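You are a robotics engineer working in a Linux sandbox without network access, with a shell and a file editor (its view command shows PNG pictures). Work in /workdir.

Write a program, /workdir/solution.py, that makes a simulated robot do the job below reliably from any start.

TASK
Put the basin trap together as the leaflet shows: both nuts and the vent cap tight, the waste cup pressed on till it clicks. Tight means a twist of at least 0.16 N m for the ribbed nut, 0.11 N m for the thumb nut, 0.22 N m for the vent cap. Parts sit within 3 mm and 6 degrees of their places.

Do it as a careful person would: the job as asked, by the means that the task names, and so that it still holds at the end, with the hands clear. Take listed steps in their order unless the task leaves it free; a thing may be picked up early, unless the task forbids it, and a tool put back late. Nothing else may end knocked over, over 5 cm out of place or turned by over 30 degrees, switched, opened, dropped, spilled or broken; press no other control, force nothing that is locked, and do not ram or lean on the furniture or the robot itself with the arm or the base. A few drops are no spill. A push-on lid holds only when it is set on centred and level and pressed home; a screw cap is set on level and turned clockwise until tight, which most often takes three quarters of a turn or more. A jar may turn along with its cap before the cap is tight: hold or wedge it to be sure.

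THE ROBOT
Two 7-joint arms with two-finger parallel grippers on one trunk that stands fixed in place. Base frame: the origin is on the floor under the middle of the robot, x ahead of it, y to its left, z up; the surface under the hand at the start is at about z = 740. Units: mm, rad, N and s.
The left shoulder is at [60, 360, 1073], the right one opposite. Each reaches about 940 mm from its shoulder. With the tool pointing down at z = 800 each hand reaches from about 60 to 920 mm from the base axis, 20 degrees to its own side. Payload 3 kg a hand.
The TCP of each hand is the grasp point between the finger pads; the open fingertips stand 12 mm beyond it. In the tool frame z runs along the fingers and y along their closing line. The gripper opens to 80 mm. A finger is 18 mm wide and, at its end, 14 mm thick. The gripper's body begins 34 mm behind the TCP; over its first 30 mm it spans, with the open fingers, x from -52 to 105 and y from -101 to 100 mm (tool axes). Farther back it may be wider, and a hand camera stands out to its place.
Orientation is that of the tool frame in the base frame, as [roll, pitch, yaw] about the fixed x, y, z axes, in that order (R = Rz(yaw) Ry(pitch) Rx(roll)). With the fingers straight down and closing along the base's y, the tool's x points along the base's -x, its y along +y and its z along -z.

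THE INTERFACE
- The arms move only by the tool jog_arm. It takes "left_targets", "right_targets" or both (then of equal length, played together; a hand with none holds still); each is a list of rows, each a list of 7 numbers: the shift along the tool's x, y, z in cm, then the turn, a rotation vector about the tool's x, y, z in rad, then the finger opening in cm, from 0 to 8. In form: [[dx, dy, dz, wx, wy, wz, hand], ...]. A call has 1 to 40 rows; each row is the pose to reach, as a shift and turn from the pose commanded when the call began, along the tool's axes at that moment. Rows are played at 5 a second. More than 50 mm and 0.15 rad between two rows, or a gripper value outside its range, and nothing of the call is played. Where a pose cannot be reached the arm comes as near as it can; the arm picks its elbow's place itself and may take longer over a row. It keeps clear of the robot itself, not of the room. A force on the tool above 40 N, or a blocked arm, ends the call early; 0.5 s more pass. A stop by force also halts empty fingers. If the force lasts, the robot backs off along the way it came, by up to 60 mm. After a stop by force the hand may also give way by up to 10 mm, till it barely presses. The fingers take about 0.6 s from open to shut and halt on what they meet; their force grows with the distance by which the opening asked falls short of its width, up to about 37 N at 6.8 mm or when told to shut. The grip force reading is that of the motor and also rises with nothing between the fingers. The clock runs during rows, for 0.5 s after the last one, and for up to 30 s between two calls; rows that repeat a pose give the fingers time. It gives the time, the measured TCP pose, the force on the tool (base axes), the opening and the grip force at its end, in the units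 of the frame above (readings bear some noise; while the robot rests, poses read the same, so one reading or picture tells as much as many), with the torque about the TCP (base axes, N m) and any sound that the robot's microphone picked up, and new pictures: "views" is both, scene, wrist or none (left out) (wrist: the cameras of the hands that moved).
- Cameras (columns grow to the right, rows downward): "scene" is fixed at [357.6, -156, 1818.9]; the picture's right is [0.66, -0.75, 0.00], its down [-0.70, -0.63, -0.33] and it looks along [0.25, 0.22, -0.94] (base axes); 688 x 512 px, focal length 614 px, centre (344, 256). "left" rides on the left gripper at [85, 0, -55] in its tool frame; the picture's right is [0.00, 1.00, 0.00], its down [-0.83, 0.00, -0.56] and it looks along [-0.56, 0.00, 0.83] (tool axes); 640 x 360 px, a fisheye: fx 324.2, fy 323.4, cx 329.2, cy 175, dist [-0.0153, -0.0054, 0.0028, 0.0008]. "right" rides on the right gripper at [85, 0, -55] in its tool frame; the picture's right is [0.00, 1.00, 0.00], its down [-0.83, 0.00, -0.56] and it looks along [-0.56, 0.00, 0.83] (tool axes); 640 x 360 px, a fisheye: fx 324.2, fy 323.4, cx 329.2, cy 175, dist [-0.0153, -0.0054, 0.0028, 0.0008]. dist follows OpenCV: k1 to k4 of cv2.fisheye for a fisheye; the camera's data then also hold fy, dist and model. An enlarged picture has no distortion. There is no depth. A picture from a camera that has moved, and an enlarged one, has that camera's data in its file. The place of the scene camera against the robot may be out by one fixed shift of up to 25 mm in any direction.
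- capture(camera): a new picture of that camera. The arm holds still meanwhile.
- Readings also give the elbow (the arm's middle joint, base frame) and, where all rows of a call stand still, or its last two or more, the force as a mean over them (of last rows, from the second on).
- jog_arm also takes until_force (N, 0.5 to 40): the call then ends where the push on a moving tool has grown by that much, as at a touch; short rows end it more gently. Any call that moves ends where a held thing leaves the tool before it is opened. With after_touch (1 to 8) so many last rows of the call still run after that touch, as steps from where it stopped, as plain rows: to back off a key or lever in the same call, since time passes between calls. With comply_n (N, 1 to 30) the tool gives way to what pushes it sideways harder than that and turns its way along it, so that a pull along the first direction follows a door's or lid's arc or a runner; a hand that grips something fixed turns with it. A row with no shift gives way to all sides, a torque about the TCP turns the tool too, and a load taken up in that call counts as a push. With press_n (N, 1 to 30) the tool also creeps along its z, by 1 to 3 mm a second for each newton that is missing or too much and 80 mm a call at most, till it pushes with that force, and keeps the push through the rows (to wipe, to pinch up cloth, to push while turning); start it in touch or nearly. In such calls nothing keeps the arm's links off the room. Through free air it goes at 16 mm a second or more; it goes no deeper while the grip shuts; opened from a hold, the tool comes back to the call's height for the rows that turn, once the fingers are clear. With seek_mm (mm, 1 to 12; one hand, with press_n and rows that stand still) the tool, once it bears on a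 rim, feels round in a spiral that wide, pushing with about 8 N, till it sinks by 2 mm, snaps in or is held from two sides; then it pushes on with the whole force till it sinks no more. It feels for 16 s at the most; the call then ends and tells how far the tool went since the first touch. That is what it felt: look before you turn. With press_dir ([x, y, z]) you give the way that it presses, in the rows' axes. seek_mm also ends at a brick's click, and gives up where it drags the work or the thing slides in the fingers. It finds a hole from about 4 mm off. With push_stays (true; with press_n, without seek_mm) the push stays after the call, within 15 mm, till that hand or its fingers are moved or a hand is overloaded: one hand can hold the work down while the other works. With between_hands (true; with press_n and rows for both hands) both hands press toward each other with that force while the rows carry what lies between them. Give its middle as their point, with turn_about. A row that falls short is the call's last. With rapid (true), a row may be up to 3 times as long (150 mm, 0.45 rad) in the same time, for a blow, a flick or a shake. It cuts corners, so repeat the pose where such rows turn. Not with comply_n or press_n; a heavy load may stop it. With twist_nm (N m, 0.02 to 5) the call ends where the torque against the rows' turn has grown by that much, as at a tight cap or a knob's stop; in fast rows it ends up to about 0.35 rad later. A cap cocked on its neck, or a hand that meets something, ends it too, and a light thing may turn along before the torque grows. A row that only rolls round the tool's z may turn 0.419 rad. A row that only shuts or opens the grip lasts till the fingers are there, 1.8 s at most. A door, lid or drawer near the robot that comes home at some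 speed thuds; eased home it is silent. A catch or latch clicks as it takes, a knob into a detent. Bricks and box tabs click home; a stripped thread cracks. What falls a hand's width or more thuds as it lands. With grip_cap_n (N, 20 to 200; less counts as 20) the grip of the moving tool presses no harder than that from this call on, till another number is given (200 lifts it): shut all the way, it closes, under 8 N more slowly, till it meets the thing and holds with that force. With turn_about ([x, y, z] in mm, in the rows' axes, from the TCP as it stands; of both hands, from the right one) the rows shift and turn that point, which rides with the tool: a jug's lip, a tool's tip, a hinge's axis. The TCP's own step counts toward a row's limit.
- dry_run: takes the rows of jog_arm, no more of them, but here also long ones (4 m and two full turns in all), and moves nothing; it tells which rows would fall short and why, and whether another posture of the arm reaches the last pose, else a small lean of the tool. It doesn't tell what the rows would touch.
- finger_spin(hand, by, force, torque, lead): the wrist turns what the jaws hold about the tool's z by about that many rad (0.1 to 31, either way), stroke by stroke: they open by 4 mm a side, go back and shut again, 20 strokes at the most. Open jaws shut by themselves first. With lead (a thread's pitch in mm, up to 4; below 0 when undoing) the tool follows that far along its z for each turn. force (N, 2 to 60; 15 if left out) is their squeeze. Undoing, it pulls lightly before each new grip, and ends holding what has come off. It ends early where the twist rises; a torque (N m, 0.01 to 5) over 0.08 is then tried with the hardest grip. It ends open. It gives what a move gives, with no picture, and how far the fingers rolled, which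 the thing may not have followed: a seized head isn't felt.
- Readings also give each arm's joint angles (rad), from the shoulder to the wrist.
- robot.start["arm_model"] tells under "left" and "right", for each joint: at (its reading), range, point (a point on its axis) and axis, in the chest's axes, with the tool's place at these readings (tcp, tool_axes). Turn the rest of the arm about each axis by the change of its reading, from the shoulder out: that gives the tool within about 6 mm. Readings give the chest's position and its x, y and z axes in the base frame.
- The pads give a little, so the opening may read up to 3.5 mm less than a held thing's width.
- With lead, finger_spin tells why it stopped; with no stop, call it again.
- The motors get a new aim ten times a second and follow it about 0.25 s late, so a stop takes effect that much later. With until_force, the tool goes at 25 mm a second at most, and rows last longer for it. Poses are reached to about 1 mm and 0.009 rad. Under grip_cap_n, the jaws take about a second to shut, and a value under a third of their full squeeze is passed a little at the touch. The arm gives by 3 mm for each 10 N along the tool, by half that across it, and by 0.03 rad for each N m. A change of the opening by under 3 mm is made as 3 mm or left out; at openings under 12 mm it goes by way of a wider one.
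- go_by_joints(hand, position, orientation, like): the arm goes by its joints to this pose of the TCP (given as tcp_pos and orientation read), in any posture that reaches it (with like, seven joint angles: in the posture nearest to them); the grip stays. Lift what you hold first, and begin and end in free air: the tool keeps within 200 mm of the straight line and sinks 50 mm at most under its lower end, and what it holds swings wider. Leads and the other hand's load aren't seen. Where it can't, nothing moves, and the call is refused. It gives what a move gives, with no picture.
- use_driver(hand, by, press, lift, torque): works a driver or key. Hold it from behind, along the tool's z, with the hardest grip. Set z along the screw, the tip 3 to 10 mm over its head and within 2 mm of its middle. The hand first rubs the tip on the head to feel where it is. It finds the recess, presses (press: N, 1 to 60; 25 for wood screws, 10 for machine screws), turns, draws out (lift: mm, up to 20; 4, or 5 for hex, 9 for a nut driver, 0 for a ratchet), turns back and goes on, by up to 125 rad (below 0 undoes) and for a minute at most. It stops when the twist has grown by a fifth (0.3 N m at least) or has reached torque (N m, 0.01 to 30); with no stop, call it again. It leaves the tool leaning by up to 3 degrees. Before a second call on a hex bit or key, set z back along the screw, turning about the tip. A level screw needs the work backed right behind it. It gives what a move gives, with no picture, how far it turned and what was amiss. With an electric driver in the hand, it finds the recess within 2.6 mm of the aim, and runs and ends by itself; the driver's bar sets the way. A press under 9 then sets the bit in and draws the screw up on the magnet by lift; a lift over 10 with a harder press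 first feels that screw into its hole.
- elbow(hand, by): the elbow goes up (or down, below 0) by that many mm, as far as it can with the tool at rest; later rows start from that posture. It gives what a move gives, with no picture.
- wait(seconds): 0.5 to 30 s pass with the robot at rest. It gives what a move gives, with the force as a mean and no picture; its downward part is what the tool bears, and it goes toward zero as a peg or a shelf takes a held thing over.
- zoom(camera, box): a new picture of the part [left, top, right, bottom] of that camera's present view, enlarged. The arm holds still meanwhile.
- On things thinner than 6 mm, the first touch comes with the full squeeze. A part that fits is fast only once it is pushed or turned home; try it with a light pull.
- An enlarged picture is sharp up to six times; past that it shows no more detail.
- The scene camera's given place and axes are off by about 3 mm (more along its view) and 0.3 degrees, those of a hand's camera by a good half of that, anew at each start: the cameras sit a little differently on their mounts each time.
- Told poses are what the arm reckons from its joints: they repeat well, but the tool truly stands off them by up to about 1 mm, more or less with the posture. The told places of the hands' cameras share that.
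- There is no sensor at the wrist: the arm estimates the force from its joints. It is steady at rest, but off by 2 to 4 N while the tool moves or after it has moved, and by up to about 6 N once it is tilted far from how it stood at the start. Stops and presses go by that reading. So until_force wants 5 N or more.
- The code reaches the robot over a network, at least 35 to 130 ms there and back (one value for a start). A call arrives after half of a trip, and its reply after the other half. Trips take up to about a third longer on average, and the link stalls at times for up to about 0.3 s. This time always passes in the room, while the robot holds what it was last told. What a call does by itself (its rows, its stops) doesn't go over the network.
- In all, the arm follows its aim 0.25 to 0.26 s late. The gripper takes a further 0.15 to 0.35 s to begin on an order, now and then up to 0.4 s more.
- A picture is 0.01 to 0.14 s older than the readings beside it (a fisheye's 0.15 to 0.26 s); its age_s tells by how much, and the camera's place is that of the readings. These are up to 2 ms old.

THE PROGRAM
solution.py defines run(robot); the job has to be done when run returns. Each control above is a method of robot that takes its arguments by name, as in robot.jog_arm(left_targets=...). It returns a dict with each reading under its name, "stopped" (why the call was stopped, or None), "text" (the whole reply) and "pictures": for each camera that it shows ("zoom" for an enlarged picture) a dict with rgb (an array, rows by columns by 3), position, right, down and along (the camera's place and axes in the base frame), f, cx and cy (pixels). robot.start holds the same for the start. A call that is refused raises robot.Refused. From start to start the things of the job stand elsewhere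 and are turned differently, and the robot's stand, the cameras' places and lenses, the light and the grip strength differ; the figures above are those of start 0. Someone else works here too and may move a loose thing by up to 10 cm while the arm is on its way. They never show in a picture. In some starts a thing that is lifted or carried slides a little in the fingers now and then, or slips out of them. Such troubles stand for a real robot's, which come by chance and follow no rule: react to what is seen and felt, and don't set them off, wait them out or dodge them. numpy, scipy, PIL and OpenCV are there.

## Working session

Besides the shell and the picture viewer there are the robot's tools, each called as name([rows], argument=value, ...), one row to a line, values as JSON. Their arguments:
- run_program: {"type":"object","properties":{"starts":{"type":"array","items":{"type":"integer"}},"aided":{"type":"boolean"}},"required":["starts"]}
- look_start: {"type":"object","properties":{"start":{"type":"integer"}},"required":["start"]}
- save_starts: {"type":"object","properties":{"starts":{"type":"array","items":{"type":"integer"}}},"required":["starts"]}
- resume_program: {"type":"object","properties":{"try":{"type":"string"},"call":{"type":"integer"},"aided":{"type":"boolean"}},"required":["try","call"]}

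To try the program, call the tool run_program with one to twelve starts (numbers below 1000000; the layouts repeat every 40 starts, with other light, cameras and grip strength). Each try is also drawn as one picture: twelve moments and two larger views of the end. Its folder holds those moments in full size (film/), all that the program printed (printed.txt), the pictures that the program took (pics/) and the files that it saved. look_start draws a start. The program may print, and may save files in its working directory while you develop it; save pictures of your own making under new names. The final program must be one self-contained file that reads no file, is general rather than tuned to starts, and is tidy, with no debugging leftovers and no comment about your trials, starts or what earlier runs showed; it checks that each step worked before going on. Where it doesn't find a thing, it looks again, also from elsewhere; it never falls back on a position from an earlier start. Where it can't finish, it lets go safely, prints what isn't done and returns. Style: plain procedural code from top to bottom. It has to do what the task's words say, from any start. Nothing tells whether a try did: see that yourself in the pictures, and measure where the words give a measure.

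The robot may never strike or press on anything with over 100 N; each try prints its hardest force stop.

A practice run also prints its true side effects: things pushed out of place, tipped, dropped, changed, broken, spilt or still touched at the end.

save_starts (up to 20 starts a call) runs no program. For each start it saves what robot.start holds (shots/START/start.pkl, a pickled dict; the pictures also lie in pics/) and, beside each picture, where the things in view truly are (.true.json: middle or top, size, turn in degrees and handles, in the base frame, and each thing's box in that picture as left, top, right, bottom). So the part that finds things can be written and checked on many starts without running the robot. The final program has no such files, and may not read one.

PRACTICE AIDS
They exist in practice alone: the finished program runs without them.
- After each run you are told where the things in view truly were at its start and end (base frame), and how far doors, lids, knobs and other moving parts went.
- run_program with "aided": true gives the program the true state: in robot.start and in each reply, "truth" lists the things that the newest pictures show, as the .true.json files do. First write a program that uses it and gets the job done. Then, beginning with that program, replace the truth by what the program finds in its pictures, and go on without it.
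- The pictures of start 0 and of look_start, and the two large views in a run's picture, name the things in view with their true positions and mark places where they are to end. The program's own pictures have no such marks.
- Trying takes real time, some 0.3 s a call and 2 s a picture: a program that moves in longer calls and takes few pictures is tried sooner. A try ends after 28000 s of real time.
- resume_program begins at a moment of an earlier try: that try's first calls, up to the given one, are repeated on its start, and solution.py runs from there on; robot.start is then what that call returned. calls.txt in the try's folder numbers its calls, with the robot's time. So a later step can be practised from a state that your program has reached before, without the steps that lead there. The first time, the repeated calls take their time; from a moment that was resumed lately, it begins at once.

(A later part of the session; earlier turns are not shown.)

```bash
cd /workdir; cat src/70_take.py
```

```text
# ---------------------------------------------------------------- taking and putting down

LEANS = np.linspace(-1.5, 0.8, 24)


def wall_span(name):
    """From where to where, as radii, a pair of flat pads holds a ring's wall."""
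    return np.sqrt(BORE[name] ** 2 - 64), RADIUS[name]


def grip_width(name, axis, closing):
    """How wide a part, or a ring's wall, is between pads that close along this line."""
    if name in RINGS or upright(name, axis):
        return GRIP[name][1]
    skew = abs(axis @ closing)
    square = np.sqrt(1.0001 - skew ** 2)
    return min(2 * RADIUS[name] * square + HEIGHT[name] * skew, (2 * RADIUS[name] + 24 * skew) / square)


def open_for(name, axis=UP, closing=None):
    """How far the jaws stand open to go round a part or a ring's wall."""
    if name in RINGS:
        return np.ptp(wall_span(name)) + (9 if upright(name, axis) else 14)
    return min(grip_width(name, axis, closing) + (15 if upright(name, axis) else 22), 80)


def on_neck(name, foot):
    rim = PARTS[STEPS[name].neck][0]
    return np.linalg.norm((foot - rim)[:2]) < 25 and foot[2] > rim[2] - 45


def neck_and_parts(name):
    """The neck of a part and all parts that go on it."""
    return [STEPS[name].neck] + [other for other in STEPS if STEPS[other].neck == STEPS[name].neck]


def grip_place(name, foot, axis, axes, aside=0.0, lift=0.0, high=True):
    """Where the tool holds a part when it has these axes.

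    A tilted ring is taken at its higher or its lower side; where it has caught on a neck, the fingertips stay over that."""
    pointing, closing, stands, caught = axes[:, 2], axes[:, 1], upright(name, axis), on_neck(name, foot)
    up = axis if stands and name not in RINGS else UP
    lowest = FINGERTIP * -(pointing @ up) + 9 * np.linalg.norm(np.cross(pointing, up))
    if name in RINGS:
        side = closing if (stands or closing[:2] @ axis[:2] < 0) == high else -closing
        foot = foot + unit(side - axis * (side @ axis)) * np.mean(wall_span(name)) + 5 * side * (not (high or stands))
    if stands:
        shift = aside * axes[:, 0] - 4 * pointing
        return foot + axis * GRIP[name][0] + up * (lowest + lift - shift @ up) + shift
    if name in RINGS:
        at = foot - pointing * (GRIP[name][0] + FINGERTIP) + aside * axes[:, 0]
        return at + UP * caught * max(PARTS[STEPS[name].neck][0][2] + STEPS[name].set_on + 2.5 + lowest - at[2], 0)
    at, z = foot + axis * WAIST[name] - 3 * pointing + aside * axes[:, 0], hull_points(name, foot, axis)[:, 2]
    return np.r_[at[:2], max(at[2], z.min() + 1.5 + lift + lowest, z.max() - 30)]


def surroundings(name, foot, axis, parts):
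    """The heights of what may be in the way of a grip on a part, and the level that it lies on.

    Low things that the part leans on are made a little smaller, since the fingers have to come close to them."""
    if on_neck(name, foot):
        field = heights(parts, neck_and_parts(name))
        return np.where(field < PARTS[STEPS[name].neck][0][2] + 1, np.float32(TABLE), field), TABLE
    field = heights(parts, [name])
    if name in RINGS or upright(name, axis):
        under_it = (np.linalg.norm(GRID - foot[:2], axis=-1) < RADIUS[name] + 3) & (field < TABLE + 18)
        field = np.where(under_it, np.maximum(-widened(-field, 12) - 4, TABLE), field)
    lowest = hull_points(name, foot, axis)[:, 2].min()
    return field, ground(foot) if lowest > ground(foot) - 3 else lowest


def grips(hand, name, foot, axis, parts, leans, shift=(0, 0), skew=0.0, high=True):
    """The choices of gripping a part that lies among these other parts: so many mm aside and higher than is best;
    from all round, or so far askew of the way in which the part is tilted."""
    yaws, stands = easy_yaw(hand, foot) + np.linspace(-2.5, 2.5, 51 if len(leans) == 1 else 31), upright(name, axis)
    all_round = stands or not on_its_side(axis) or (name in RINGS and not (on_neck(name, foot) or skew))
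    if not all_round:
        yaws = np.arctan2(axis[1], axis[0]) + np.array([0, np.pi]) + (skew or np.pi / 2 * (name in RINGS))
    frames = np.array([tool_axes(yaw, lean) for lean in leans for yaw in yaws])
    if grip_width(name, axis, frames[0][:, 1]) > 70:
        return []
    if name in RINGS and all_round and high and not stands:
        frames = np.vstack([swing(UP, unit(axis * share + UP * (1 - share))) @ frames for share in np.linspace(0, 1, 5)])
    elif name not in RINGS and stands:
        frames = swing(UP, axis) @ frames
    ats = np.array([grip_place(name, foot, axis, axes, *shift, high) for axes in frames])
    field, floor = surroundings(name, foot, axis, parts)
    merits = ease(hand, ats, frames, tool_points(open_for(name, axis, frames[0][:, 1]) + 4), field, floor)
    merits -= 6 * (1 - share_in_view(hand, ats + UP * 30, frames, hull_points(name, foot, axis)[::7], field))
    merits -= abs(shift[0]) / 2 + min(shift[1] / 2, 3)
    merits -= 15 * (1 + frames[..., 2] @ axis) if name in RINGS else 4 * np.abs(frames[:, 2, 0])
    for at, closing in MISSED:
        merits -= 5 * (np.linalg.norm(ats - at, axis=1) < 15) * (np.abs(frames[..., 1] @ closing) > 0.8)
    behind = ((hull_points(name, foot, axis) - ats[:, None]) @ frames)[..., 2].min(1) < 2.5 - PALM
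    return [Pose(hand, *choice) for choice in zip(ats[~behind], frames[~behind], merits[~behind])]


def any_grips(name, parts):
    """All grips that the hands can get on a part when the parts lie as given; the easiest come last."""
    (foot, axis), few = parts[name], (-0.6, -0.4, -0.2, 0, 0.2, 0.4)
    if on_neck(name, foot):
        ways = [([0], (0, 0))]
    elif name in RINGS:
        ways = [(few + (-0.8, 0.6, 0.8), (0, 0), 0, high) for high in (True, False)]
        ways += [(LEANS, (aside, 0), skew) for aside in (-6, 0, 6) for skew in (-0.02, 0.02) if tilt_of(axis) > 0.5]
    elif upright(name, axis):
        ways = [(LEANS, (0, 0)), *[(few + (-0.1, 0.1), (aside, 4)) for aside in (-6, -3, 0, 3, 6)]]
    else:
        tall = np.ptp(hull_points(name, foot, axis)[:, 2]) > 30
        ways = [(LEANS, (0, 0)), ([0], (-6, 0)), ([0], (6, 0))] + [([0], (0, 12))] * int(tall)
        ways += [(few, (0, 0), skew) for skew in np.radians(range(-75, 91, 15)) if skew and on_its_side(axis)]
    choices = [grip for hand in ARMS for way in ways for grip in grips(hand, name, foot, axis, parts, *way)]
    return sorted((grip for grip in choices if grip.ease >= 0), key=lambda grip: grip.ease)


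def over_neck(hand, name, parts, side=1):
    """The choices of holding a part where it is set on. A ring is held at this side of it, tipped at first and then level.

    An arm is stretched to its last few millimetres only where the other one would be, too."""
    rim, field = PARTS[STEPS[name].neck][0], heights(parts, neck_and_parts(name))
    at = rim + UP * (STEPS[name].set_on + GRIP[name][0] + FINGERTIP + 8 * (name in RINGS))
    spare = min(max(within_reach(each, at, tool_axes(0))[1] for each in ARMS) - 6, 7)
    if name not in RINGS:
        return poses_over(hand, at, tool_points(open_for(name)), field, rim[2], spare)
    aside = side * np.mean(wall_span(name))
    poses = poses_over(hand, at, tool_points(40), field, rim[2], spare, aside)
    frames = np.array([pose.axes for pose in poses]) @ turn([-side * HOOK[name], 0, 0])
    tipped = ease(hand, at + aside * frames[..., 1], frames, tool_points(40), field, rim[2], spare)
    return [pose._replace(ease=min(pose.ease, other)) for pose, other in zip(poses, tipped)]


def straight_grip(name, foot, axis, parts):
    """The easiest grip from straight above by a hand that also gets to the part's neck, if the part can be set on so."""
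    options = []
    for hand in ARMS:
        there = easiest(over_neck(hand, name, parts))
        if there and (upright(name, axis) or name in RINGS):
            options += [grip._replace(ease=min(grip.ease, there.ease) + 0.3 * max(grip.ease, there.ease))
                        for grip in grips(hand, name, foot, axis, parts, [0])
                        if grip.ease >= 0 and grip.axes[:, 2] @ axis < -0.92]
    return easiest(options)


def hold_of(name, foot, axis, at, axes):
    """How a part would sit in the tool, and its rims as they lie when it is taken. The pads mostly turn a ring square."""
    holds = {'name': name, 'foot': (foot - at) @ axes, 'axis': axis @ axes, 'width': grip_width(name, axis, axes[:, 1]),
             'as taken': (hull_points(name, foot, axis) - at) @ axes}
    if name in RINGS and not upright(name, axis):
        holds['foot'] = np.array([0, np.copysign(np.mean(wall_span(name)), holds['foot'][1]), FINGERTIP + GRIP[name][0]])
        holds['axis'] = unit(holds['axis'] * [1, 0, 1] - 0.05 * UP)
    return holds


def aim_at(robot, name, grip):
    """Looks at a part from over a grip, and gives the grip as it suits the part's true place."""
    foot, axis = PARTS[name]
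    fit = measure(robot, grip.hand, name, foot, axis, sideways=9, depth=4.5, tilt=0 if level(axis) else 0.2, above=-99)
    if fit.share < 0.62:
        raise forget(name)
    yaw = turn(UP * (np.arctan2(*fit.axis[1::-1]) - np.arctan2(*axis[1::-1])) * on_its_side(axis))
    middle, eye = middle_of(name, foot, axis), hand_camera(grip.hand)['position']
    sight = middle_of(name, fit.foot, fit.axis) - eye
    seen = eye + sight * (middle[2] - eye[2]) / sight[2]
    PARTS[name] = seen + yaw @ (foot - middle), yaw @ axis
    return grip._replace(at=seen + yaw @ (grip.at - middle), axes=yaw @ grip.axes)


def take(robot, name, grip):
    """Grips a part and lifts it."""
    hand, arm, axis = grip.hand, ARMS[grip.hand], PARTS[name][1]
    over = max(hull_points(name, *PARTS[name])[:, 2].max() + FINGERTIP + 18 - grip.at[2], 25)
    opening = open_for(name, axis, grip.axes[:, 1])
    travel(robot, hand, grip.at + UP * over, grip.axes, opening)
    _, at, axes, _ = aim_at(robot, name, grip)
    move(robot, hand, at + UP * (over - 12), axes, rest=1)
    if name in RINGS:
        stopped = move(robot, hand, at - UP * 5, axes, step=4, until_force=5)
        touched = arm['at'][2] + GRIP[name][0] - at[2] if stopped else 0
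        at = at + UP * touched
        clear = touched < 3.5 and not move(robot, hand, at, axes, rest=2)
    else:
        move(robot, hand, at, axes, step=5, rest=2, until_force=8)
        clear = arm['at'][2] < at[2] + 2.5
    if clear:
        move(robot, hand, at, axes, 0, rest=4, grip_cap_n=20 if name in RINGS else 200)
    gripped = abs(arm['width'] - GRIP[name][1]) < 2.6 if name in RINGS or upright(name, axis) else arm['width'] > 4
    if not (clear and gripped):
        move(robot, hand, opening=opening, rest=3)
        move(robot, hand, at + UP * over, axes, step=8)
        MISSED.append((at, axes[:, 1]))
        raise forget(name)
    arm['holds'] = dict(hold_of(name, *PARTS.pop(name), arm['at'], arm['axes']), width=arm['width'])
    if move(robot, hand, at + UP * 25, axes, step=8, until_force=15 if on_neck(name, at) else None):
        LAST_SEEN[name] = at
        let_go(robot, hand, over)
        raise Trouble(f'the {TITLE[name]} is stuck')


def check_load(robot, hand):
    """Measures how a part sits in the fingers."""
    arm, holds = ARMS[hand], ARMS[hand]['holds']
    for reach, tilt in ((3, 0.12), (10, 0.5)):
        fit = measure(robot, hand, holds['name'], *load_pose(hand), sideways=reach, depth=reach, tilt=tilt)
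        if fit.share > 0.65:
            holds.update(foot=(fit.foot - arm['at']) @ arm['axes'], axis=fit.axis @ arm['axes'])
            return
    raise Trouble(f"the {TITLE[holds['name']]} is not to be made out in the fingers")


def loosen(robot, hand):
    """Opens the jaws by only as much as frees a thin ring, and rubs it off the inner finger, where it may cling.

    On a neck the hand goes from side to side for that, on the table down."""
    arm = ARMS[hand]
    at, axes, foot = arm['aim'], arm['axes'], load_pose(hand)[0]
    name, arm['holds'] = arm['holds']['name'], None
    move(robot, hand, at, axes, GRIP[name][1] + 3.6, rest=6)
    if on_neck(name, foot):
        follow(robot, hand, [(at + axes[:, 0] * 1.3 * side, axes) for side in (1, 1, -1, -1, 1, 1, -1, -1, 0)])
    else:
        move(robot, hand, at - UP * 6, axes, step=2, until_force=6)


def let_go(robot, hand, rise):
    """Opens the jaws a little and draws the hand up by so many mm. A finger inside the gasket keeps off the cup's stud."""
    arm, holds = ARMS[hand], ARMS[hand]['holds']
    at, axes, name = arm['at'], arm['axes'], holds and holds['name']
    if HOOK.get(name):
        loosen(robot, hand)
    arm['holds'] = None
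    move(robot, hand, at, axes, RELEASE.get(name, arm['width'] + 13), rest=6)
    if name == 'gasket':
        at = at - axes[:, 1] * np.sign(holds['foot'][1])
        move(robot, hand, at, axes)
    move(robot, hand, at + UP * rise, axes, step=8)


def room_on_table(field):
    """For each cell, how far it is to the table's edge or to anything that stands on it."""
    table = cv2.morphologyEx(BARE.astype(np.uint8), cv2.MORPH_CLOSE, np.ones((25, 25), np.uint8)) > 0
    free = table & (field <= TABLE)
    return cv2.distanceTransform(np.pad(free, 1).astype(np.uint8), cv2.DIST_L2, 3)[1:-1, 1:-1] * CELL


def free_spots(name, near):
    """Places on the bare table with room for a part and the fingers round it; the nearest and handiest come first."""
    room_round = room_on_table(heights(PARTS, [name]))[::10, ::10]
    wide = room_round > RADIUS[name] + 40
    spots, rim = GRID[::10, ::10][wide], PARTS[STEPS[name].neck][0]
    cost = (np.linalg.norm(spots - near[:2], axis=1) + 2 * np.linalg.norm(spots - rim[:2] + [150, 0], axis=1)
            - 3 * np.minimum(room_round[wide], 110))
    return [np.r_[spot, TABLE] for spot in spots[np.argsort(cost)]]


def landing(holds, lean):
    """For a held part that is put down at this lean: the height of the tool over the table, and how badly it turns out."""
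    name, axes = holds['name'], tool_axes(0, lean)
    part = (hull_points(name, holds['foot'], holds['axis']) @ axes[2]).min()
    height = max(-part, FINGERTIP * np.cos(lean) + 9 * abs(np.sin(lean)) + 1, 6 - (HAND @ axes[2]).min())
    tilt = round(np.degrees(tilt_of(axes @ holds['axis'])))
    rests = RESTS[name][np.clip([tilt, tilt - 8, tilt + 8], 0, 180)]
    return height, 30 * rests.max() + 12 * abs(np.radians(tilt) - rests[0]) + 1.5 * (height + part) + abs(lean)


def stand(hand, holds, spot, lean):
    """The best pose at this lean in which a hand puts a part on a spot.

    A part that stays on its side is laid with its top toward the robot, where the hand can lean furthest over it."""
    frames = np.array([tool_axes(easy_yaw(hand, spot) + yaw, lean) for yaw in np.linspace(-2.4, 2.4, 17)])
    ats = spot + UP * landing(holds, lean)[0] - frames @ middle_of(holds['name'], holds['foot'], holds['axis']) * [1, 1, 0]
    merits = ease(hand, ats + UP, frames, tool_points(holds['width'] + 15, holds), heights(PARTS, [holds['name']]), TABLE)
    merits += (merits >= 0) * 8 * (1 - (frames @ holds['axis'])[:, 0])
    return easiest(Pose(hand, *choice) for choice in zip(ats, frames, merits))


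def put_down(robot, down):
    """Puts the part that a hand holds on the table."""
    arm, name = ARMS[down.hand], ARMS[down.hand]['holds']['name']
    travel(robot, down.hand, down.at + UP * 20, down.axes)
    move(robot, down.hand, down.at - UP * 5, down.axes, step=4, until_force=6)
    foot, axis = load_pose(down.hand)
    let_go(robot, down.hand, max(hull_points(name, foot, axis)[:, 2].max() + 30 - arm['at'][2], 25))
    PARTS[name] = np.r_[foot[:2], TABLE], UP
    if tilt_of(axis) > 0.3:
        LAST_SEEN[name] = middle_of(name, foot, axis)


def way_to_shove(name, parts):
    """A pose behind a fallen part's end, and the stroke from there that slides it to where it can be gripped; or None."""
    (foot, axis), field = parts[name], heights(parts, [name])
    middle, yaw, half = middle_of(name, foot, axis), np.arctan2(axis[1], axis[0]), HEIGHT[name] / 2
    frames = np.array([tool_axes(yaw + side * np.pi / 2, lean) for side in (-1, 1) for lean in np.arange(-3, 4) / 5] * 3)
    under = np.r_[middle[:2], TABLE + 3] + UP * (FINGERTIP * -frames[:, 2, 2:] + 9 * np.abs(frames[:, 2, :1]))
    under += np.repeat([0, -0.7, 0.7], 14)[:, None] * RADIUS[name] * leaning(np.pi / 2, yaw + np.pi / 2)
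    for length in range(40, 281, 40) if on_its_side(axis) and name not in RINGS else ():
        for way in (leaning(np.pi / 2, yaw), -leaning(np.pi / 2, yaw)):
            ats, steps = under - way * (half + 32), np.arange(0, length + 1, 20)[:, None] * way
            there = (grip for hand in ARMS for grip in grips(hand, name, foot + way * (length - 25), axis, parts, LEANS))
            if room_on_table(field)[cells_of(middle + half * way + steps)].min() > 5 and easiest(there):
                merits = {hand: np.min([ease(hand, ats + step, frames, tool_points(0), field, TABLE) for step in steps], 0)
                          for hand in ARMS}
                pose = easiest(Pose(hand, *choice) for hand in ARMS for choice in zip(ats, frames, merits[hand]))
                if pose:
                    return pose, steps[-1]


def shove(robot, name):
    """Slides a fallen part lengthwise with the back of a finger. Tells whether a way to do so was found."""
    way = way_to_shove(name, PARTS)
    if way:
        (hand, at, axes, _), stroke = way
        travel(robot, hand, at + UP * 20, axes, 0)
        if not move(robot, hand, at, axes, step=5, until_force=8):
            move(robot, hand, at + stroke, axes, step=4, until_force=10)
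        PARTS[name] = PARTS[name][0] + (ARMS[hand]['at'] - at) * [1, 1, 0], PARTS[name][1]
        LAST_SEEN[name] = middle_of(name, *PARTS[name])
        move(robot, hand, ARMS[hand]['at'] + 10 * (UP - unit(stroke)), axes, step=5)
    return bool(way)


def push_leaflet(robot, place):
    """Makes room at a place just before the leaflet: slides the nearer end of it back a little, but only once."""
    middle, yaw = FIXTURES['leaflet']
    x, y, _ = (place - middle) @ turn(UP * yaw)
    if 'leaflet' in PUSHED or x < -230 or abs(y) > 280:
        return False
    ways = [(placed('leaflet', [-118, np.copysign(end, y), 40]), tool_axes(yaw + skew, lean))
            for end in (190, 170) for skew in (-0.5, 0, 0.5) for lean in (0.2, 0.35, 0.5)]
    (ats, frames), push, poses = (np.array(column) for column in zip(*ways)), turn(UP * yaw) @ [78, 0, 0], []
    for hand in ARMS:
        before = ease(hand, ats, frames, tool_points(0), heights(PARTS), TABLE)
        after = ease(hand, ats + push, frames, tool_points(0), heights(PARTS, ['leaflet']), TABLE)
        poses += [Pose(hand, *choice) for choice in zip(ats, frames, np.minimum(before, after))]
    pose = easiest(poses)
    if not pose:
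        return False
    travel(robot, pose.hand, pose.at, pose.axes, 0)
    PUSHED.append('leaflet')
    move(robot, pose.hand, pose.at + push, pose.axes, step=4, until_force=12)
    move(robot, pose.hand, pose.at, pose.axes, step=10)
    views = look_at(robot, placed('leaflet', [(-96, -170, 0), (-96, 170, 0)])[:, :2].tolist())
    FIXTURES['leaflet'] = find_fixture(views, 'leaflet', np.linalg.norm(GRID - middle[:2], axis=-1) < 60)[:2]
    return True


def ways_to_bring(name):
    """Grips on a part, each with a lean at which to put it down, and what that costs; the cheapest come first."""
    best = {(grip.hand, *np.round(PARTS[name][1] @ grip.axes, 2)): grip for grip in any_grips(name, PARTS)}
    ways = []
    for grip in best.values():
        holds = hold_of(name, *PARTS[name], grip.at, grip.axes)
        askew = abs(holds['axis'][1])
        leans = LEANS if askew < 0.1 else [-np.arcsin(grip.axes[2, 0])]
        for cost, lean in sorted((landing(holds, lean)[1], lean) for lean in leans)[:2]:
            ways.append((cost + 8 * askew - grip.ease / 2, grip, holds, lean))
    return sorted(ways, key=lambda way: way[0])


def cost_of_next_round(name, spot, axis):
    """How badly the next round turns out at best, for a part that is let go on this spot with this axis."""
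    axis = leaning(RESTS[name][round(np.degrees(tilt_of(axis)))], np.arctan2(axis[1], axis[0]))
    if name in RINGS or not on_its_side(axis):
        return 0
    foot = laid(name, spot, axis)
    choices = [grip for hand in ARMS for grip in grips(hand, name, foot, axis, PARTS, LEANS[::2]) if grip.ease >= 0]
    holds = [hold_of(name, foot, axis, grip.at, grip.axes) for grip in choices]
    return min((landing(hold, lean)[1] for hold in holds for lean in LEANS[::3]), default=80)


def bring(robot, name, later):
    """Puts a part more upright if it has fallen, and on a spot where it can be taken from straight above,
    also once the parts stand as in later. Tells whether a way to do so was found."""
    ways, plans = ways_to_bring(name), []
    handy = (spot for spot in free_spots(name, PARTS[name][0])[:60] if straight_grip(name, spot, UP, later))
    spots = [spot for _, spot in zip(range(8), handy)] if ways else []
    for cost, grip, holds, lean in ways[:60]:
        for k, spot in enumerate(spots):
            down = stand(grip.hand, holds, spot, lean)
            if down:
                more = cost_of_next_round(name, spot, down.axes @ holds['axis'])
                plans.append((cost + k - down.ease / 2 + more / 2, grip, spot, lean, down))
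        if len(plans) > (0 if upright(name, PARTS[name][1]) else 60):
            break
    if plans:
        cost, grip, spot, lean, down = min(plans, key=lambda plan: plan[0])
        take(robot, name, grip)
        put_down(robot, stand(grip.hand, ARMS[grip.hand]['holds'], spot, lean) or down)
    return bool(plans)


def make_room(robot, name):
    """Moves a part that no hand can grip, or else a neighbour that is in the way, or the leaflet. Tells whether it did."""
    middle, rest = middle_of(name, *PARTS[name]), dict(PARTS)
    if shove(robot, name):
        return True
    gaps = {other: np.linalg.norm(PARTS[other][0] - middle) for other in STEPS
            if other in PARTS and other not in (name, *MOUNTED)}
    for other in sorted((other for other in gaps if gaps[other] < 140 + HEIGHT[name]), key=gaps.get):
        del rest[other]
        if (any_grips(name, rest) or way_to_shove(name, rest)) and bring(robot, other, PARTS):
            return True
    return push_leaflet(robot, middle)


def get_at(robot, name, later):
    """The grip on a part from straight above that is open once the parts stand as in later.

    A part that has fallen or stands badly is first put right."""
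    for _ in range(7):
        if name in LAST_SEEN:
            search(robot, name)
        grip = straight_grip(name, *PARTS[name], {**PARTS, **later})
        if grip:
            return grip
        if not (bring(robot, name, {**PARTS, **later}) or make_room(robot, name)):
            LAST_SEEN[name] = middle_of(name, *PARTS[name])
            break
    raise Trouble(f'no hand gets at the {TITLE[name]}')


def clear_away(robot):
    """Puts whatever a hand still holds on the table."""
    for hand, arm in ARMS.items():
        if arm['holds']:
            lean = min(LEANS, key=lambda lean: landing(arm['holds'], lean)[1])
            downs = (stand(hand, arm['holds'], spot, lean) for spot in free_spots(arm['holds']['name'], arm['at'])[:60])
            down = next(filter(None, downs), None)
            if not down:
                raise Trouble(f"there is no room to put the {TITLE[arm['holds']['name']]} down")
            put_down(robot, down)
```

```bash
cd /workdir; cat dev/rs.sh dev/mk.sh dev/log.py dev/t_joints.py; python3 dev/t_joints.py runs/066_start684 right 108 135 2>&1 | head -50; ls runs | tail -15
```

```text
#!/bin/bash
# dev/rs.sh TRY CALL [TRY CALL ...] < extra : dev build with those states inlined; extra defines run() and calls restore(robot)
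cd /workdir
python3 - "$@" > /tmp/extra.py <<'PY'
import sys,base64,zlib
a=sys.argv[1:]
b=[(int(c),base64.b64encode(zlib.compress(open('/workdir/runs/%s/state_%s.pkl'%(t,c),'rb').read())).decode()) for t,c in zip(a[::2],a[1::2])]
print('''
def restore(robot):
    import pickle,base64,zlib
    all_=[(c,pickle.loads(zlib.decompress(base64.b64decode(b)))) for c,b in %r]
    c,s=min(all_,key=lambda cs:sum(np.linalg.norm(cs[1]['ARMS'][h]['at']-robot.start[h+'_tcp_pos']) for h in ARMS if h+'_tcp_pos' in robot.start))
    for h in ARMS: ARMS[h].update(s['ARMS'][h])
    FIXTURES.update(s['FIXTURES']); PARTS.update(s['PARTS']); LAST_SEEN.update(s['LAST_SEEN']); MOUNTED.extend(s['MOUNTED'])
    BARE[:]=np.unpackbits(s['BARE'])[:BARE.size].reshape(BARE.shape)>0
    [ARMS[h].setdefault('aim',ARMS[h]['at']) for h in ARMS]; note(robot.start); _c[0]=c
'''%b)
PY
cat >> /tmp/extra.py
dev/mk.sh /tmp/extra.py
#!/bin/bash
# dev build: src + logging (+ extra file given as argument); 'final' = src only
cd /workdir
if [ "$1" = final ]; then cat src/*.py > solution.py; else cat src/*.py $1 dev/log.py > solution.py; fi
python3 -m py_compile solution.py && python3 dev/lint.py


# ---- development only
import pickle as _pk, time as _tm, sys as _sys, traceback as _tb
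np.set_printoptions(suppress=True,linewidth=250,precision=2)
_N={'inlet pipe':'pipe','blue washer':'washer','red ring':'ring','valve seat':'seat','valve float':'float','black gasket':'gasket','strainer':'strainer','drain cover':'cover','ribbed nut':'nut','vent cap':'cap','waste cup':'cup','thumb nut':'thumb'}
_calls=open('calls.pkl','wb'); _said=set(); _T={}; _c=[0,0,0.0]; _f=open('log.txt','w')
def _log(*a): print('[%d t%.0f]'%(_c[0],_c[2]),*a,file=_f); _f.flush()
def _who():
    fr=_sys._getframe(2); n=[]
    while fr and len(n)<2:
        x=fr.f_code.co_name
        if x not in('follow','move','pass_over','close_up','measure','call','<lambda>','fit_part','wrapped','<listcomp>','<genexpr>'): n.append(x)
        fr=fr.f_back
    return '<'.join(n)
class _Spy:
    def __init__(s,r): s.r=r; s.start=r.start; s.Refused=r.Refused
    def __getattr__(s,name):
        fn=getattr(s.r,name)
        def call(**k):
            try: r=fn(**k)
            except s.r.Refused as e: _log(name,'REFUSED',e); raise
            _c[0]+=1; _c[2]=r.get('time_s',_c[2])
            for t in r.get('truth',[]) or []:
                if t['name'] in _N:
                    n=_N[t['name']]; old=_T.get(n); _T[n]=(_c[0],t)
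                    if old and n in MOUNTED and n in THREADS and t['yaw']!=old[1]['yaw']: _log('YAW',n,old[1]['yaw'],'->',t['yaw'])
            if name in('zoom','capture'): return r
            _pk.dump((_c[0],name,_who(),k,{a:b for a,b in r.items() if a not in('pictures','truth','text')}),_calls); _calls.flush()
            h=k.get('hand') or ('left' if 'left_targets' in k else 'right')
            extra=[l[:160] for l in r['text'].split('\n') if not l.startswith(('left_','right_','chest','time_s','stops so far','left joints','right joints','truth'))]
            extra=['TOUCH' if 'changed by as much' in e else e for e in extra if not e.startswith('stops so far') and not('leant' in e and e in _said)]; _said.update(extra)
            opts={a:b for a,b in k.items() if a in('until_force','by','lead','torque','press_n')}
            if extra or opts or name!='jog_arm' or 'travel' not in _who():
                _log(_who(),name if name!='jog_arm' else '',h[0],np.array(r[h+'_tcp_pos']),'w',r[h+'_width'],'F',np.array(r[h+'_ft_force']),opts or '',extra or '')
            return r
        return call
def overlay(pic,name,foot,axis,above=-12,stack=(),text=''):
    im=pic['rgb'].copy(); Fm=swing(UP,axis)
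    if 'hidden' in pic: im[pic['hidden']>0]=im[pic['hidden']>0]//2+np.uint8([60,0,0])
    P,T,W=visible_edges(name,(pic['position']-foot)@Fm,above,stack)
    for (u,v),w in zip(project(pic,foot+P@Fm.T),W):
        if abs(u)<5000 and abs(v)<5000: cv2.circle(im,(int(round(u)),int(round(v))),2,(255,0,255) if w==1 else (0,255,255),-1)
    cv2.putText(im,text,(5,30),0,1,(255,255,0),2)
    return im
_fit=fit_part
def fit_part(picture,name,foot,axis=UP,sideways=6.0,depth=4.0,tilt=0.0,above=-12,stack=()):
    out=_fit(picture,name,foot,axis,sideways,depth,tilt,above,stack); f,a,q,sup=out; _c[1]+=1; who=_who().split('<')[0]
    k=dict(depth=depth,tilt=tilt,above=above,stack=stack)
    cv2.imwrite('fit_%03d_%s.jpg'%(_c[1],name),overlay(picture,name,f,a,above,stack,'%d %s %s %.2f'%(_c[1],name,who,q))[...,::-1],[1,80])
    p={x:y for x,y in picture.items() if x!='edges'}; p['rgb']=cv2.imencode('.jpg',p['rgb'],[1,97,cv2.IMWRITE_JPEG_SAMPLING_FACTOR,cv2.IMWRITE_JPEG_SAMPLING_FACTOR_444])[1]; p['hidden']=cv2.imencode('.png',p['hidden'])[1]
    h=min(ARMS,key=lambda h:np.linalg.norm(ARMS[h]['at']-picture['position'])); R=ARMS[h]['axes']
    tr=_T.get(name); tr=tr[1] if tr and tr[0]==_c[0] else None
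    _pk.dump(dict(pic=p,name=name,foot=foot,axis=axis,sideways=sideways,k=k,out=tuple(out),who=who,tint=ARMS[h].get('table tint'),true=tr),open('fit_%03d_%s.pkl'%(_c[1],name),'wb'))
    col=''
    if name in STEPS and 'table tint' in ARMS[h] and 'inlet' in PARTS: col='col %.2f'%colour_share(picture,ARMS[h]['table tint'],name,out)
    _log('  FIT',_c[1],who,name,f,'d(tool)',np.round((f-foot)@R,1),'tilt',np.round(np.degrees(a@R)[:2],1),'up %.0f'%np.degrees(tilt_of(a)),'share %.2f sup %.0f'%(q,sup),col,' true %s tilt %s'%(tr['centre'],tr['tilt']) if tr else '')
    return out
_as_view=as_view; _v=[0]
def as_view(picture,at,axes,width):
    _v[0]+=1; p=dict(picture,rgb=cv2.imencode('.png',picture['rgb'])[1]); _pk.dump((p,at,axes,width),open('view_%03d.pkl'%_v[0],'wb'))
    cv2.imwrite('view_%03d.jpg'%_v[0],picture['rgb'][...,::-1]); return _as_view(picture,at,axes,width)
def _state(): return _pk.dumps(dict(ARMS=ARMS,FIXTURES=FIXTURES,PARTS=PARTS,LAST_SEEN=LAST_SEEN,MOUNTED=MOUNTED,BARE=np.packbits(BARE)))
def _wrap(name,after=None):
    fn=globals()[name]
    def wrapped(*a,**k):
        tag=' '.join(x for x in a if isinstance(x,str))
        if name not in('clear_away','find_parts','make_handy'): _log('==',name,tag)
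        if name in('mount','screw_thumb_nut','bring'): open('state_%d.pkl'%_c[0],'wb').write(_state())
        try: r=fn(*a,**k)
        except Trouble as t: _log('!! TROUBLE in',name,t); raise
        if after: _log('  ->',after(r,*a))
        return r
    globals()[name]=wrapped
_wrap('mount'); _wrap('make_handy'); _wrap('bring',lambda r,*a:r); _wrap('search',lambda r,robot,n:PARTS[n]); _wrap('in_place',lambda r,*a:bool(r)); _wrap('clear_away'); _wrap('screw_thumb_nut')
_wrap('calibrate',lambda r,robot,h:ARMS[h]['lens_shift'])
_wrap('survey',lambda r,*a:{n:(p[0][:2].round().tolist(),round(float(p[1]),2)) for n,p in FIXTURES.items()})
_wrap('find_parts',lambda r,*a:' '.join('%s%s%.2f%s'%(n,v[0].round().astype(int).tolist(),v[2],'' if v[1][2]>.99 else ' axis %s'%v[1]) for n,v in r.items()))
_run=run
def run(robot):
    t=_tm.time()
    try: _run(_Spy(robot))
    except Exception: _log(_tb.format_exc()); raise
    _log('END mounted',len(MOUNTED),'real %.0f s cpu %.0f s'%(_tm.time()-t,_tm.process_time()))
"""python3 dev/t_joints.py RUN HAND FROM TO: joints over calls"""
import sys,pickle,glob,re; sys.path.insert(0,'dev'); import numpy as np
def calls(run):
    f=open('runs/%s/calls.pkl'%run,'rb')
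    while True:
        try: yield pickle.load(f)
        except Exception: return
if __name__=='__main__':
    import util
    RUN,hand,a,b=sys.argv[1],sys.argv[2],int(sys.argv[3]),int(sys.argv[4])
    L=util.state(sorted(glob.glob('runs/%s/state_*'%RUN))[0][5:]); globals().update(L)
    print(ARMS[hand]['model']['range'].T)
    for c,name,who,k,r in calls(RUN):
        if a<=c<=b and (k.get('hand')==hand or hand+'_targets' in k):
            j=np.array(r[hand+'_joint angles']); at=np.array(r[hand+'_tcp_pos']); ax=Rotation.from_euler('xyz',r[hand+'_orientation']).as_matrix()
            s,e,w=chain(hand,j[None])[0][0,[0,3,5]]
            drift=angle_between(unit(np.cross(w-s,e-s)),unit(np.cross(w-s,UP)))
            print(c,name,who,at.round(),j,'drift %.2f'%drift,'elbow',np.array(r[hand+'_elbow']).round(),'usual j7 %.2f'%elbow_up(hand,at[None],ax[None])[0][0][6])
Traceback (most recent call last):
  File "/workdir/dev/t_joints.py", line 11, in <module>
    L=util.state(sorted(glob.glob('runs/%s/state_*'%RUN))[0][5:]); globals().update(L)
                 ~~~~~~~~~~~~~~~~~~~~~~~~~~~~~~~~~~~~~~~~^^^
IndexError: list index out of range
065_start140
065_start146
065_start186
066_start220
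066_start221
066_start222
066_start223
066_start224
066_start225
066_start226
066_start227
066_start228
066_start229
066_start684
066_start691
```

```bash
cd /workdir; python3 dev/t_joints.py 066_start684 right 108 135 2>&1 | head -50; python3 dev/t_joints.py 066_start691 right 45 75; grep -n "^\[1[12][0-9] " runs/066_start684/log.txt | cut -c1-260 | head -60
```

```text
[[-2.86 -1.73 -2.86  0.1  -2.86 -0.58 -3.65]
 [ 2.86  1.73  2.86  3.04  2.86  3.12  2.08]]
108 jog_arm set_on<mount [689.  14. 890.] [ 0.41  0.78  0.17  1.4  -0.14  0.98 -0.71] drift 0.12 elbow [ 311. -236. 1242.] usual j7 -0.78
109 finger_spin spin<set_on [690.  15. 888.] [ 0.51  0.78  0.03  1.39 -0.03  0.98  0.15] drift 0.02 elbow [ 303. -220. 1241.] usual j7 0.13
110 jog_arm let_go<set_on [690.  15. 888.] [ 0.51  0.78  0.03  1.39 -0.03  0.98  0.15] drift 0.02 elbow [ 303. -220. 1241.] usual j7 0.13
111 jog_arm let_go<set_on [690.  15. 923.] [ 0.51  0.73  0.04  1.38 -0.03  1.03  0.15] drift 0.02 elbow [ 296. -224. 1254.] usual j7 0.13
112 jog_arm travel<screw_tight [689.  15. 947.] [ 0.51  0.7   0.04  1.36 -0.03  1.08  0.15] drift 0.02 elbow [ 291. -227. 1261.] usual j7 0.13
113 jog_arm travel<screw_tight [689.  15. 950.] [ 0.39  0.71  0.2   1.36 -0.14  1.09 -0.71] drift 0.13 elbow [ 300. -243. 1261.] usual j7 -0.78
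114 jog_arm screw_tight<finish [689.  15. 890.] [ 0.4   0.78  0.19  1.39 -0.16  0.99 -0.71] drift 0.13 elbow [ 312. -238. 1240.] usual j7 -0.79
115 jog_arm screw_tight<finish [690.  16. 886.] [ 0.4   0.79  0.19  1.38 -0.16  0.98 -0.7 ] drift 0.13 elbow [ 314. -237. 1238.] usual j7 -0.78
116 jog_arm screw_tight<finish [690.  16. 886.] [ 0.4   0.79  0.19  1.38 -0.16  0.98 -0.7 ] drift 0.13 elbow [ 314. -237. 1238.] usual j7 -0.78
117 finger_spin spin<screw_tight [690.  15. 886.] [ 1.29  1.34 -1.34  1.3   1.28  1.43  2.09] drift 1.25 elbow [ 224.  -83. 1128.] usual j7 -3.65
118 finger_spin spin<screw_tight [690.  15. 886.] [ 1.29  1.34 -1.34  1.3   1.28  1.43  2.09] drift 1.25 elbow [ 224.  -83. 1128.] usual j7 -3.65
119 finger_spin spin<screw_tight [690.  15. 886.] [ 1.29  1.34 -1.34  1.3   1.28  1.43  2.09] drift 1.25 elbow [ 224.  -83. 1127.] usual j7 -3.65
120 finger_spin spin<screw_tight [690.  15. 886.] [ 1.29  1.34 -1.34  1.3   1.28  1.43  2.09] drift 1.25 elbow [ 224.  -83. 1127.] usual j7 -3.65
121 finger_spin spin<screw_tight [690.  15. 886.] [ 1.29  1.34 -1.34  1.3   1.28  1.43  2.09] drift 1.25 elbow [ 224.  -83. 1128.] usual j7 -3.65
122 finger_spin spin<screw_tight [690.  15. 886.] [ 1.29  1.34 -1.34  1.3   1.28  1.43  2.09] drift 1.25 elbow [ 224.  -83. 1128.] usual j7 -3.65
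123 finger_spin spin<screw_tight [690.  15. 886.] [ 1.29  1.34 -1.34  1.3   1.28  1.43  2.09] drift 1.25 elbow [ 224.  -83. 1128.] usual j7 -3.65
124 finger_spin spin<screw_tight [690.  15. 886.] [ 1.29  1.34 -1.34  1.3   1.28  1.43  2.09] drift 1.25 elbow [ 224.  -83. 1128.] usual j7 -3.65
125 finger_spin spin<screw_tight [690.  15. 886.] [ 1.29  1.34 -1.34  1.3   1.28  1.43  2.09] drift 1.25 elbow [ 224.  -83. 1128.] usual j7 -3.65
126 jog_arm screw_tight<finish [690.  14. 886.] [ 1.31  1.49 -1.52  1.29  1.48  1.56  2.07] drift 1.48 elbow [ 222.  -77. 1095.] usual j7 -3.65
127 jog_arm screw_tight<finish [688.  16. 932.] [ 1.3   1.51 -1.66  1.27  1.54  1.68  2.08] drift 1.59 elbow [ 223.  -78. 1100.] usual j7 -3.65
128 jog_arm park<travel [688.  16. 947.] [ 1.29  1.51 -1.69  1.26  1.55  1.71  2.07] drift 1.62 elbow [ 224.  -79. 1102.] usual j7 -3.65
129 jog_arm park<travel [688.  16. 947.] [ 1.29  1.51 -1.69  1.26  1.55  1.71  2.07] drift 1.62 elbow [ 224.  -79. 1102.] usual j7 -3.65
130 jog_arm park<travel [688.  16. 952.] [ 1.29  1.5  -1.7   1.26  1.54  1.72  2.07] drift 1.62 elbow [ 224.  -80. 1105.] usual j7 -3.65
131 jog_arm park<travel [688.  16. 953.] [ 1.3   1.5  -1.7   1.26  1.54  1.72  2.07] drift 1.62 elbow [ 224.  -79. 1105.] usual j7 -3.65
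132 jog_arm park<travel [688.  16. 958.] [ 1.29  1.51 -1.72  1.26  1.57  1.74  2.07] drift 1.65 elbow [ 225.  -80. 1103.] usual j7 -3.65
133 jog_arm park<travel [688.  16. 958.] [ 1.29  1.51 -1.72  1.26  1.57  1.74  2.07] drift 1.65 elbow [ 225.  -80. 1103.] usual j7 -3.65
134 jog_arm park<travel [688.  15. 963.] [ 1.29  1.51 -1.73  1.26  1.56  1.75  2.07] drift 1.65 elbow [ 226.  -80. 1106.] usual j7 -3.65
135 jog_arm park<travel [688.  15. 963.] [ 1.29  1.51 -1.73  1.26  1.56  1.75  2.07] drift 1.65 elbow [ 226.  -80. 1106.] usual j7 -3.65
[[-2.86 -1.73 -2.86  0.1  -2.86 -0.58 -3.65]
 [ 2.86  1.73  2.86  3.04  2.86  3.12  2.08]]
51 jog_arm travel<measure_necks [588. 116. 911.] [ 0.52  0.69  0.27  1.51 -0.19  0.97 -0.68] drift 0.17 elbow [ 277. -211. 1267.] usual j7 -0.79
53 jog_arm travel<take [539. -78. 812.] [-0.48  0.89  1.02  2.43  0.51 -0.45 -1.4 ] drift 0.76 elbow [ 334. -425. 1238.] usual j7 -1.43
54 elbow raise_elbow<travel [539. -78. 813.] [ 0.01  0.64  0.3   2.4  -0.67 -0.48 -0.1 ] drift 0.19 elbow [ 311. -335. 1280.] usual j7 -1.44
56 jog_arm take<bring [536. -77. 799.] [ 0.02  0.67  0.28  2.39 -0.65 -0.51 -0.12] drift 0.19 elbow [ 319. -331. 1270.] usual j7 -1.43
57 jog_arm take<bring [537. -77. 777.] [ 0.07  0.74  0.24  2.37 -0.6  -0.56 -0.16] drift 0.18 elbow [ 330. -321. 1252.] usual j7 -1.38
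58 jog_arm take<bring [537. -77. 777.] [ 0.06  0.74  0.25  2.36 -0.62 -0.55 -0.15] drift 0.19 elbow [ 330. -324. 1253.] usual j7 -1.40
59 jog_arm take<bring [537. -78. 802.] [ 0.02  0.67  0.29  2.39 -0.66 -0.5  -0.12] drift 0.19 elbow [ 317. -332. 1273.] usual j7 -1.44
60 jog_arm travel<put_down [535. -78. 920.] [-0.5   0.43  0.78  2.44 -1.02 -0.23  0.23] drift 0.30 elbow [ 251. -398. 1335.] usual j7 -2.10
61 jog_arm travel<put_down [ 509. -134.  797.] [-0.69  0.91  0.73  2.27 -1.78 -0.14  0.33] drift 0.60 elbow [ 316. -499. 1220.] usual j7 -2.70
62 elbow raise_elbow<travel [ 509. -134.  797.] [-0.69  0.91  0.73  2.27 -1.78 -0.14  0.33] drift 0.60 elbow [ 316. -500. 1220.] usual j7 -2.70
63 jog_arm put_down<bring [ 510. -134.  777.] [-0.74  1.02  0.77  2.23 -1.88 -0.07  0.34] drift 0.71 elbow [ 320. -521. 1187.] usual j7 -2.96
64 jog_arm let_go<put_down [ 510. -134.  777.] [-0.74  1.02  0.77  2.23 -1.88 -0.07  0.34] drift 0.71 elbow [ 320. -521. 1187.] usual j7 -2.96
65 jog_arm let_go<put_down [ 509. -134.  811.] [-0.61  0.81  0.66  2.28 -1.72 -0.23  0.33] drift 0.50 elbow [ 314. -476. 1243.] usual j7 -2.62
66 jog_arm park<travel [ 510. -134.  828.] [-0.5   0.72  0.56  2.27 -1.76 -0.33  0.45] drift 0.38 elbow [ 310. -445. 1266.] usual j7 -2.52
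67 jog_arm park<travel [ 432. -279.  978.] [-0.67 -0.1   0.65  2.42 -2.61 -0.57  2.07] drift 0.06 elbow [ 117. -341. 1394.] usual j7 -0.77
68 jog_arm park<travel [ 432. -279.  981.] [-0.67 -0.11  0.65  2.42 -2.61 -0.58  2.08] drift 0.07 elbow [ 116. -340. 1394.] usual j7 -0.76
69 jog_arm park<travel [ 432. -279.  983.] [-0.55 -0.11  0.54  2.42 -2.62 -0.57  2.08] drift 0.06 elbow [ 113. -343. 1395.] usual j7 -0.77
70 jog_arm park<travel [ 432. -279.  985.] [-0.55 -0.12  0.53  2.43 -2.6  -0.57  2.06] drift 0.06 elbow [ 110. -342. 1395.] usual j7 -0.77
71 jog_arm park<travel [ 431. -279.  988.] [-0.55 -0.13  0.52  2.43 -2.59 -0.58  2.04] drift 0.07 elbow [ 106. -340. 1396.] usual j7 -0.76
72 jog_arm park<travel [ 431. -279.  990.] [-0.43 -0.13  0.41  2.43 -2.61 -0.57  2.06] drift 0.06 elbow [ 105. -344. 1396.] usual j7 -0.77
73 jog_arm park<travel [ 431. -279.  993.] [-0.44 -0.14  0.41  2.43 -2.61 -0.58  2.07] drift 0.06 elbow [ 103. -343. 1396.] usual j7 -0.76
74 jog_arm park<travel [ 431. -279.  995.] [-0.43 -0.14  0.41  2.43 -2.6  -0.58  2.05] drift 0.06 elbow [ 100. -343. 1397.] usual j7 -0.77
75 jog_arm park<persist [ 431. -279.  998.] [-0.32 -0.15  0.3   2.43 -2.62 -0.57  2.08] drift 0.05 elbow [  97. -346. 1397.] usual j7 -0.76
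71:[110 t276] let_go<set_on  r [689.7  15.4 887.5] w 78.0 F [-1.  -1.3 -1.4]  
72:[111 t277] let_go<set_on  r [689.6  15.1 922.6] w 78.0 F [-1.2 -1.7 -2.2]  
73:[114 t285] screw_tight<finish  r [689.   15.4 890.4] w 66.0 F [ 2.7 -0.2  0. ] {'until_force': 6} 
74:[115 t287] screw_tight<finish  r [689.5  15.9 885.5] w 66.0 F [ 1.1 -1.2  0.3] {'until_force': 5} ['TOUCH']
75:[116 t289] screw_tight<finish  r [689.9  15.8 885.6] w 51.3 F [ 0.9 -1.2  0.5]  
76:[117 t352] spin<screw_tight finger_spin r [690.1  14.7 885.6] w 65.1 F [-1.   0.5 -0.6] {'by': 20, 'torque': 0.3} ['fingers rolled: 6.981', 'strokes: 8']
77:[118 t386] spin<screw_tight finger_spin r [690.1  14.7 885.6] w 51.0 F [-0.8  0.4 -0.5] {'by': 20, 'torque': 0.3} ['fingers rolled: 0.035', 'strokes: 5', 'stopped: the arm has no room for the strokes']
78:[119 t420] spin<screw_tight finger_spin r [690.1  14.7 885.7] w 51.0 F [-0.8  0.4 -0.6] {'by': 20, 'torque': 0.3} ['fingers rolled: 0.035', 'strokes: 5', 'stopped: the arm has no room for the strokes']
79:[120 t454] spin<screw_tight finger_spin r [690.1  14.6 885.7] w 51.0 F [-0.7  0.4 -0.5] {'by': 20, 'torque': 0.3} ['fingers rolled: 0.035', 'strokes: 5', 'stopped: the arm has no room for the strokes']
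80:[121 t487] spin<screw_tight finger_spin r [690.1  14.6 885.7] w 51.0 F [-0.8  0.3 -0.7] {'by': 20, 'torque': 0.3} ['fingers rolled: 0.035', 'strokes: 5', 'stopped: the arm has no room for the strokes']
81:[122 t518] spin<screw_tight finger_spin r [690.1  14.6 885.7] w 51.0 F [-0.6  0.3 -0.6] {'by': 20, 'torque': 0.3} ['fingers rolled: 0.035', 'strokes: 5', 'stopped: the arm has no room for the strokes']
82:[123 t551] spin<screw_tight finger_spin r [690.1  14.7 885.7] w 51.3 F [-0.8  0.4 -0.6] {'by': 20, 'torque': 0.3} ['fingers rolled: 0.035', 'strokes: 5', 'stopped: the arm has no room for the strokes']
83:[124 t584] spin<screw_tight finger_spin r [690.1  14.7 885.7] w 51.3 F [-0.8  0.4 -0.5] {'by': 20, 'torque': 0.3} ['fingers rolled: 0.035', 'strokes: 5', 'stopped: the arm has no room for the strokes']
84:[125 t617] spin<screw_tight finger_spin r [690.1  14.7 885.7] w 51.3 F [-0.7  0.5 -0.4] {'by': 20, 'torque': 0.3} ['fingers rolled: 0.035', 'strokes: 5', 'stopped: the arm has no room for the strokes']
85:[126 t618] screw_tight<finish  r [690.2  14.5 885.8] w 66.3 F [-0.2  0.6 -1. ]  
86:[127 t620] screw_tight<finish  r [688.4  16.5 932.4] w 66.3 F [ 0.6 -1.1 -0.7]  ['right hand out of reach, approached as far as the arm can: row 6 (row 6: joint 7 at its end (1 is at the shoulder); short by 8.0 mm and 0.0 rad)']
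87:[127 t620] !! TROUBLE in mount the ribbed nut is not where it should be
88:[127 t620] == mount nut
89:[127 t620] == search nut
90:[129 t622] park<travel  r [688.3  15.8 947. ] w 66.3 F [ 0.2 -1.3  0. ]  ['right hand out of reach, approached as far as the arm can: row 1 (row 1: joint 7 at its end (1 is at the shoulder); short by 9.0 mm and 0.07 rad)']
91:[129 t622] !! TROUBLE in search the right hand did not get through: out of reach
92:[129 t622] !! TROUBLE in mount the right hand did not get through: out of reach
93:[129 t622] == mount nut
94:[129 t622] == search nut
```

```bash
cd /workdir; grep -n "^\[[456][0-9] " runs/066_start691/log.txt | cut -c1-260 | head -70; ls runs/066_start691/state* runs/066_start684/state* runs/066_start222/state*
```

```text
15:[40 t106]   FIT 6 calibrate vent [591.8   24.13 885.3 ] d(tool) [-4.2 -0.7 -0.3] tilt [0.1 0. ] up 0 share 0.97 sup 42  
16:[40 t106]   -> [1.99 0.86 0.37]
17:[43 t115] raise_elbow<park elbow r [ 350.3 -429.4 1123.5] w 80.0 F [-0.9  0.5 -0.2] {'by': 200} ['right hand out of reach, approached as far as the arm can: row 1']
18:[45 t120]   FIT 7 measure_necks inlet [589.33 116.01 864.79] d(tool) [-0.5  1.2  0.2] tilt [0.1 0.1] up 0 share 0.91 sup 36  
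19:[48 t124]   FIT 8 measure_necks vent [589.48  25.39 885.43] d(tool) [-0.9  1.3 -0.4] tilt [0.1 0. ] up 0 share 0.98 sup 42  
20:[52 t138]   FIT 9 measure_necks inlet [589.76 114.74 864.31] d(tool) [ 1.2 -0.5  0.7] tilt [-0.4  0.3] up 0 share 0.93 sup 46  
21:[52 t138] == bring cap
22:[54 t155] raise_elbow<travel elbow r [539.  -78.4 812.6] w 60.0 F [-1.1  0.3  1.3] {'by': 200} ['right hand out of reach, approached as far as the arm can: row 1']
23:[55 t155]   FIT 10 aim_at cap [538.22 -72.98 739.67] d(tool) [-0.3  2.6  0.7] tilt [-36.7  -0.2] up 0 share 1.00 sup 45 col 0.91  true [538.0, -76.0, 761.0] tilt 0
24:[56 t156] take<bring  r [536.3 -77.2 799.4] w 60.0 F [-1.  -0.8  1.5]  
25:[57 t158] take<bring  r [536.7 -77.  777. ] w 60.0 F [-1.1 -0.6  1.3] {'until_force': 8} 
26:[58 t160] take<bring  r [537.3 -77.4 777.2] w 44.7 F [-0.9 -0.6  0.3]  
27:[59 t162] take<bring  r [536.7 -77.7 802.2] w 44.7 F [-1.1 -1.4  0.9]  
28:[62 t167] raise_elbow<travel elbow r [ 509.1 -134.   797.4] w 44.7 F [-0.9 -0.3 -0.6] {'by': 200} ['right hand out of reach, approached as far as the arm can: row 1']
29:[63 t169] put_down<bring  r [ 509.5 -133.8  777.2] w 44.7 F [-0.8 -0.5  0.4] {'until_force': 6} ['TOUCH']
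30:[64 t172] let_go<put_down  r [ 509.6 -133.9  777.2] w 57.7 F [-0.8 -0.5 -0.1]  
31:[65 t173] let_go<put_down  r [ 509.4 -134.2  811.2] w 57.7 F [-1.2 -0.9  1.1]  
32:[65 t173]   -> True
33:[65 t173] == mount pipe
34:[67 t179] park<travel  r [ 431.5 -278.8  978.2] w 57.7 F [-0.8 -0.3  1.9]  ['right hand out of reach, approached as far as the arm can: row 10 (row 10: joint 6, 7 at its end (1 is at the shoulder); short by 19.0 mm and 0.052 rad)']
35:[67 t179] !! TROUBLE in mount the right hand did not get through: out of reach
36:[67 t179] == mount pipe
37:[68 t180] park<travel  r [ 431.7 -278.8  980.8] w 57.7 F [-0.5 -0.6  1.7]  ['right hand out of reach, approached as far as the arm can: row 1 (row 1: joint 6, 7 at its end (1 is at the shoulder); short by 12.0 mm and 0.0 rad)']
38:[68 t180] !! TROUBLE in mount the right hand did not get through: out of reach
39:[68 t180] == mount pipe
40:[69 t181] park<travel  r [ 431.9 -278.8  983.1] w 57.7 F [-0.9 -1.2  1.2]  ['right hand out of reach, approached as far as the arm can: row 1 (row 1: joint 6, 7 at its end (1 is at the shoulder); short by 13.0 mm and 0.0 rad)']
41:[69 t181] !! TROUBLE in mount the right hand did not get through: out of reach
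42:[69 t181] == mount pipe
runs/066_start222/state_103.pkl
runs/066_start222/state_122.pkl
runs/066_start222/state_142.pkl
runs/066_start222/state_161.pkl
runs/066_start222/state_181.pkl
runs/066_start222/state_200.pkl
runs/066_start222/state_220.pkl
runs/066_start222/state_239.pkl
runs/066_start222/state_259.pkl
runs/066_start222/state_53.pkl
runs/066_start222/state_72.pkl
runs/066_start222/state_85.pkl
runs/066_start684/state_127.pkl
runs/066_start684/state_129.pkl
runs/066_start684/state_131.pkl
runs/066_start684/state_133.pkl
runs/066_start684/state_135.pkl
runs/066_start684/state_137.pkl
runs/066_start684/state_139.pkl
runs/066_start684/state_54.pkl
runs/066_start684/state_73.pkl
runs/066_start684/state_94.pkl
runs/066_start691/state_52.pkl
runs/066_start691/state_65.pkl
runs/066_start691/state_67.pkl
runs/066_start691/state_68.pkl
runs/066_start691/state_69.pkl
runs/066_start691/state_70.pkl
runs/066_start691/state_71.pkl
runs/066_start691/state_72.pkl
runs/066_start691/state_73.pkl
```

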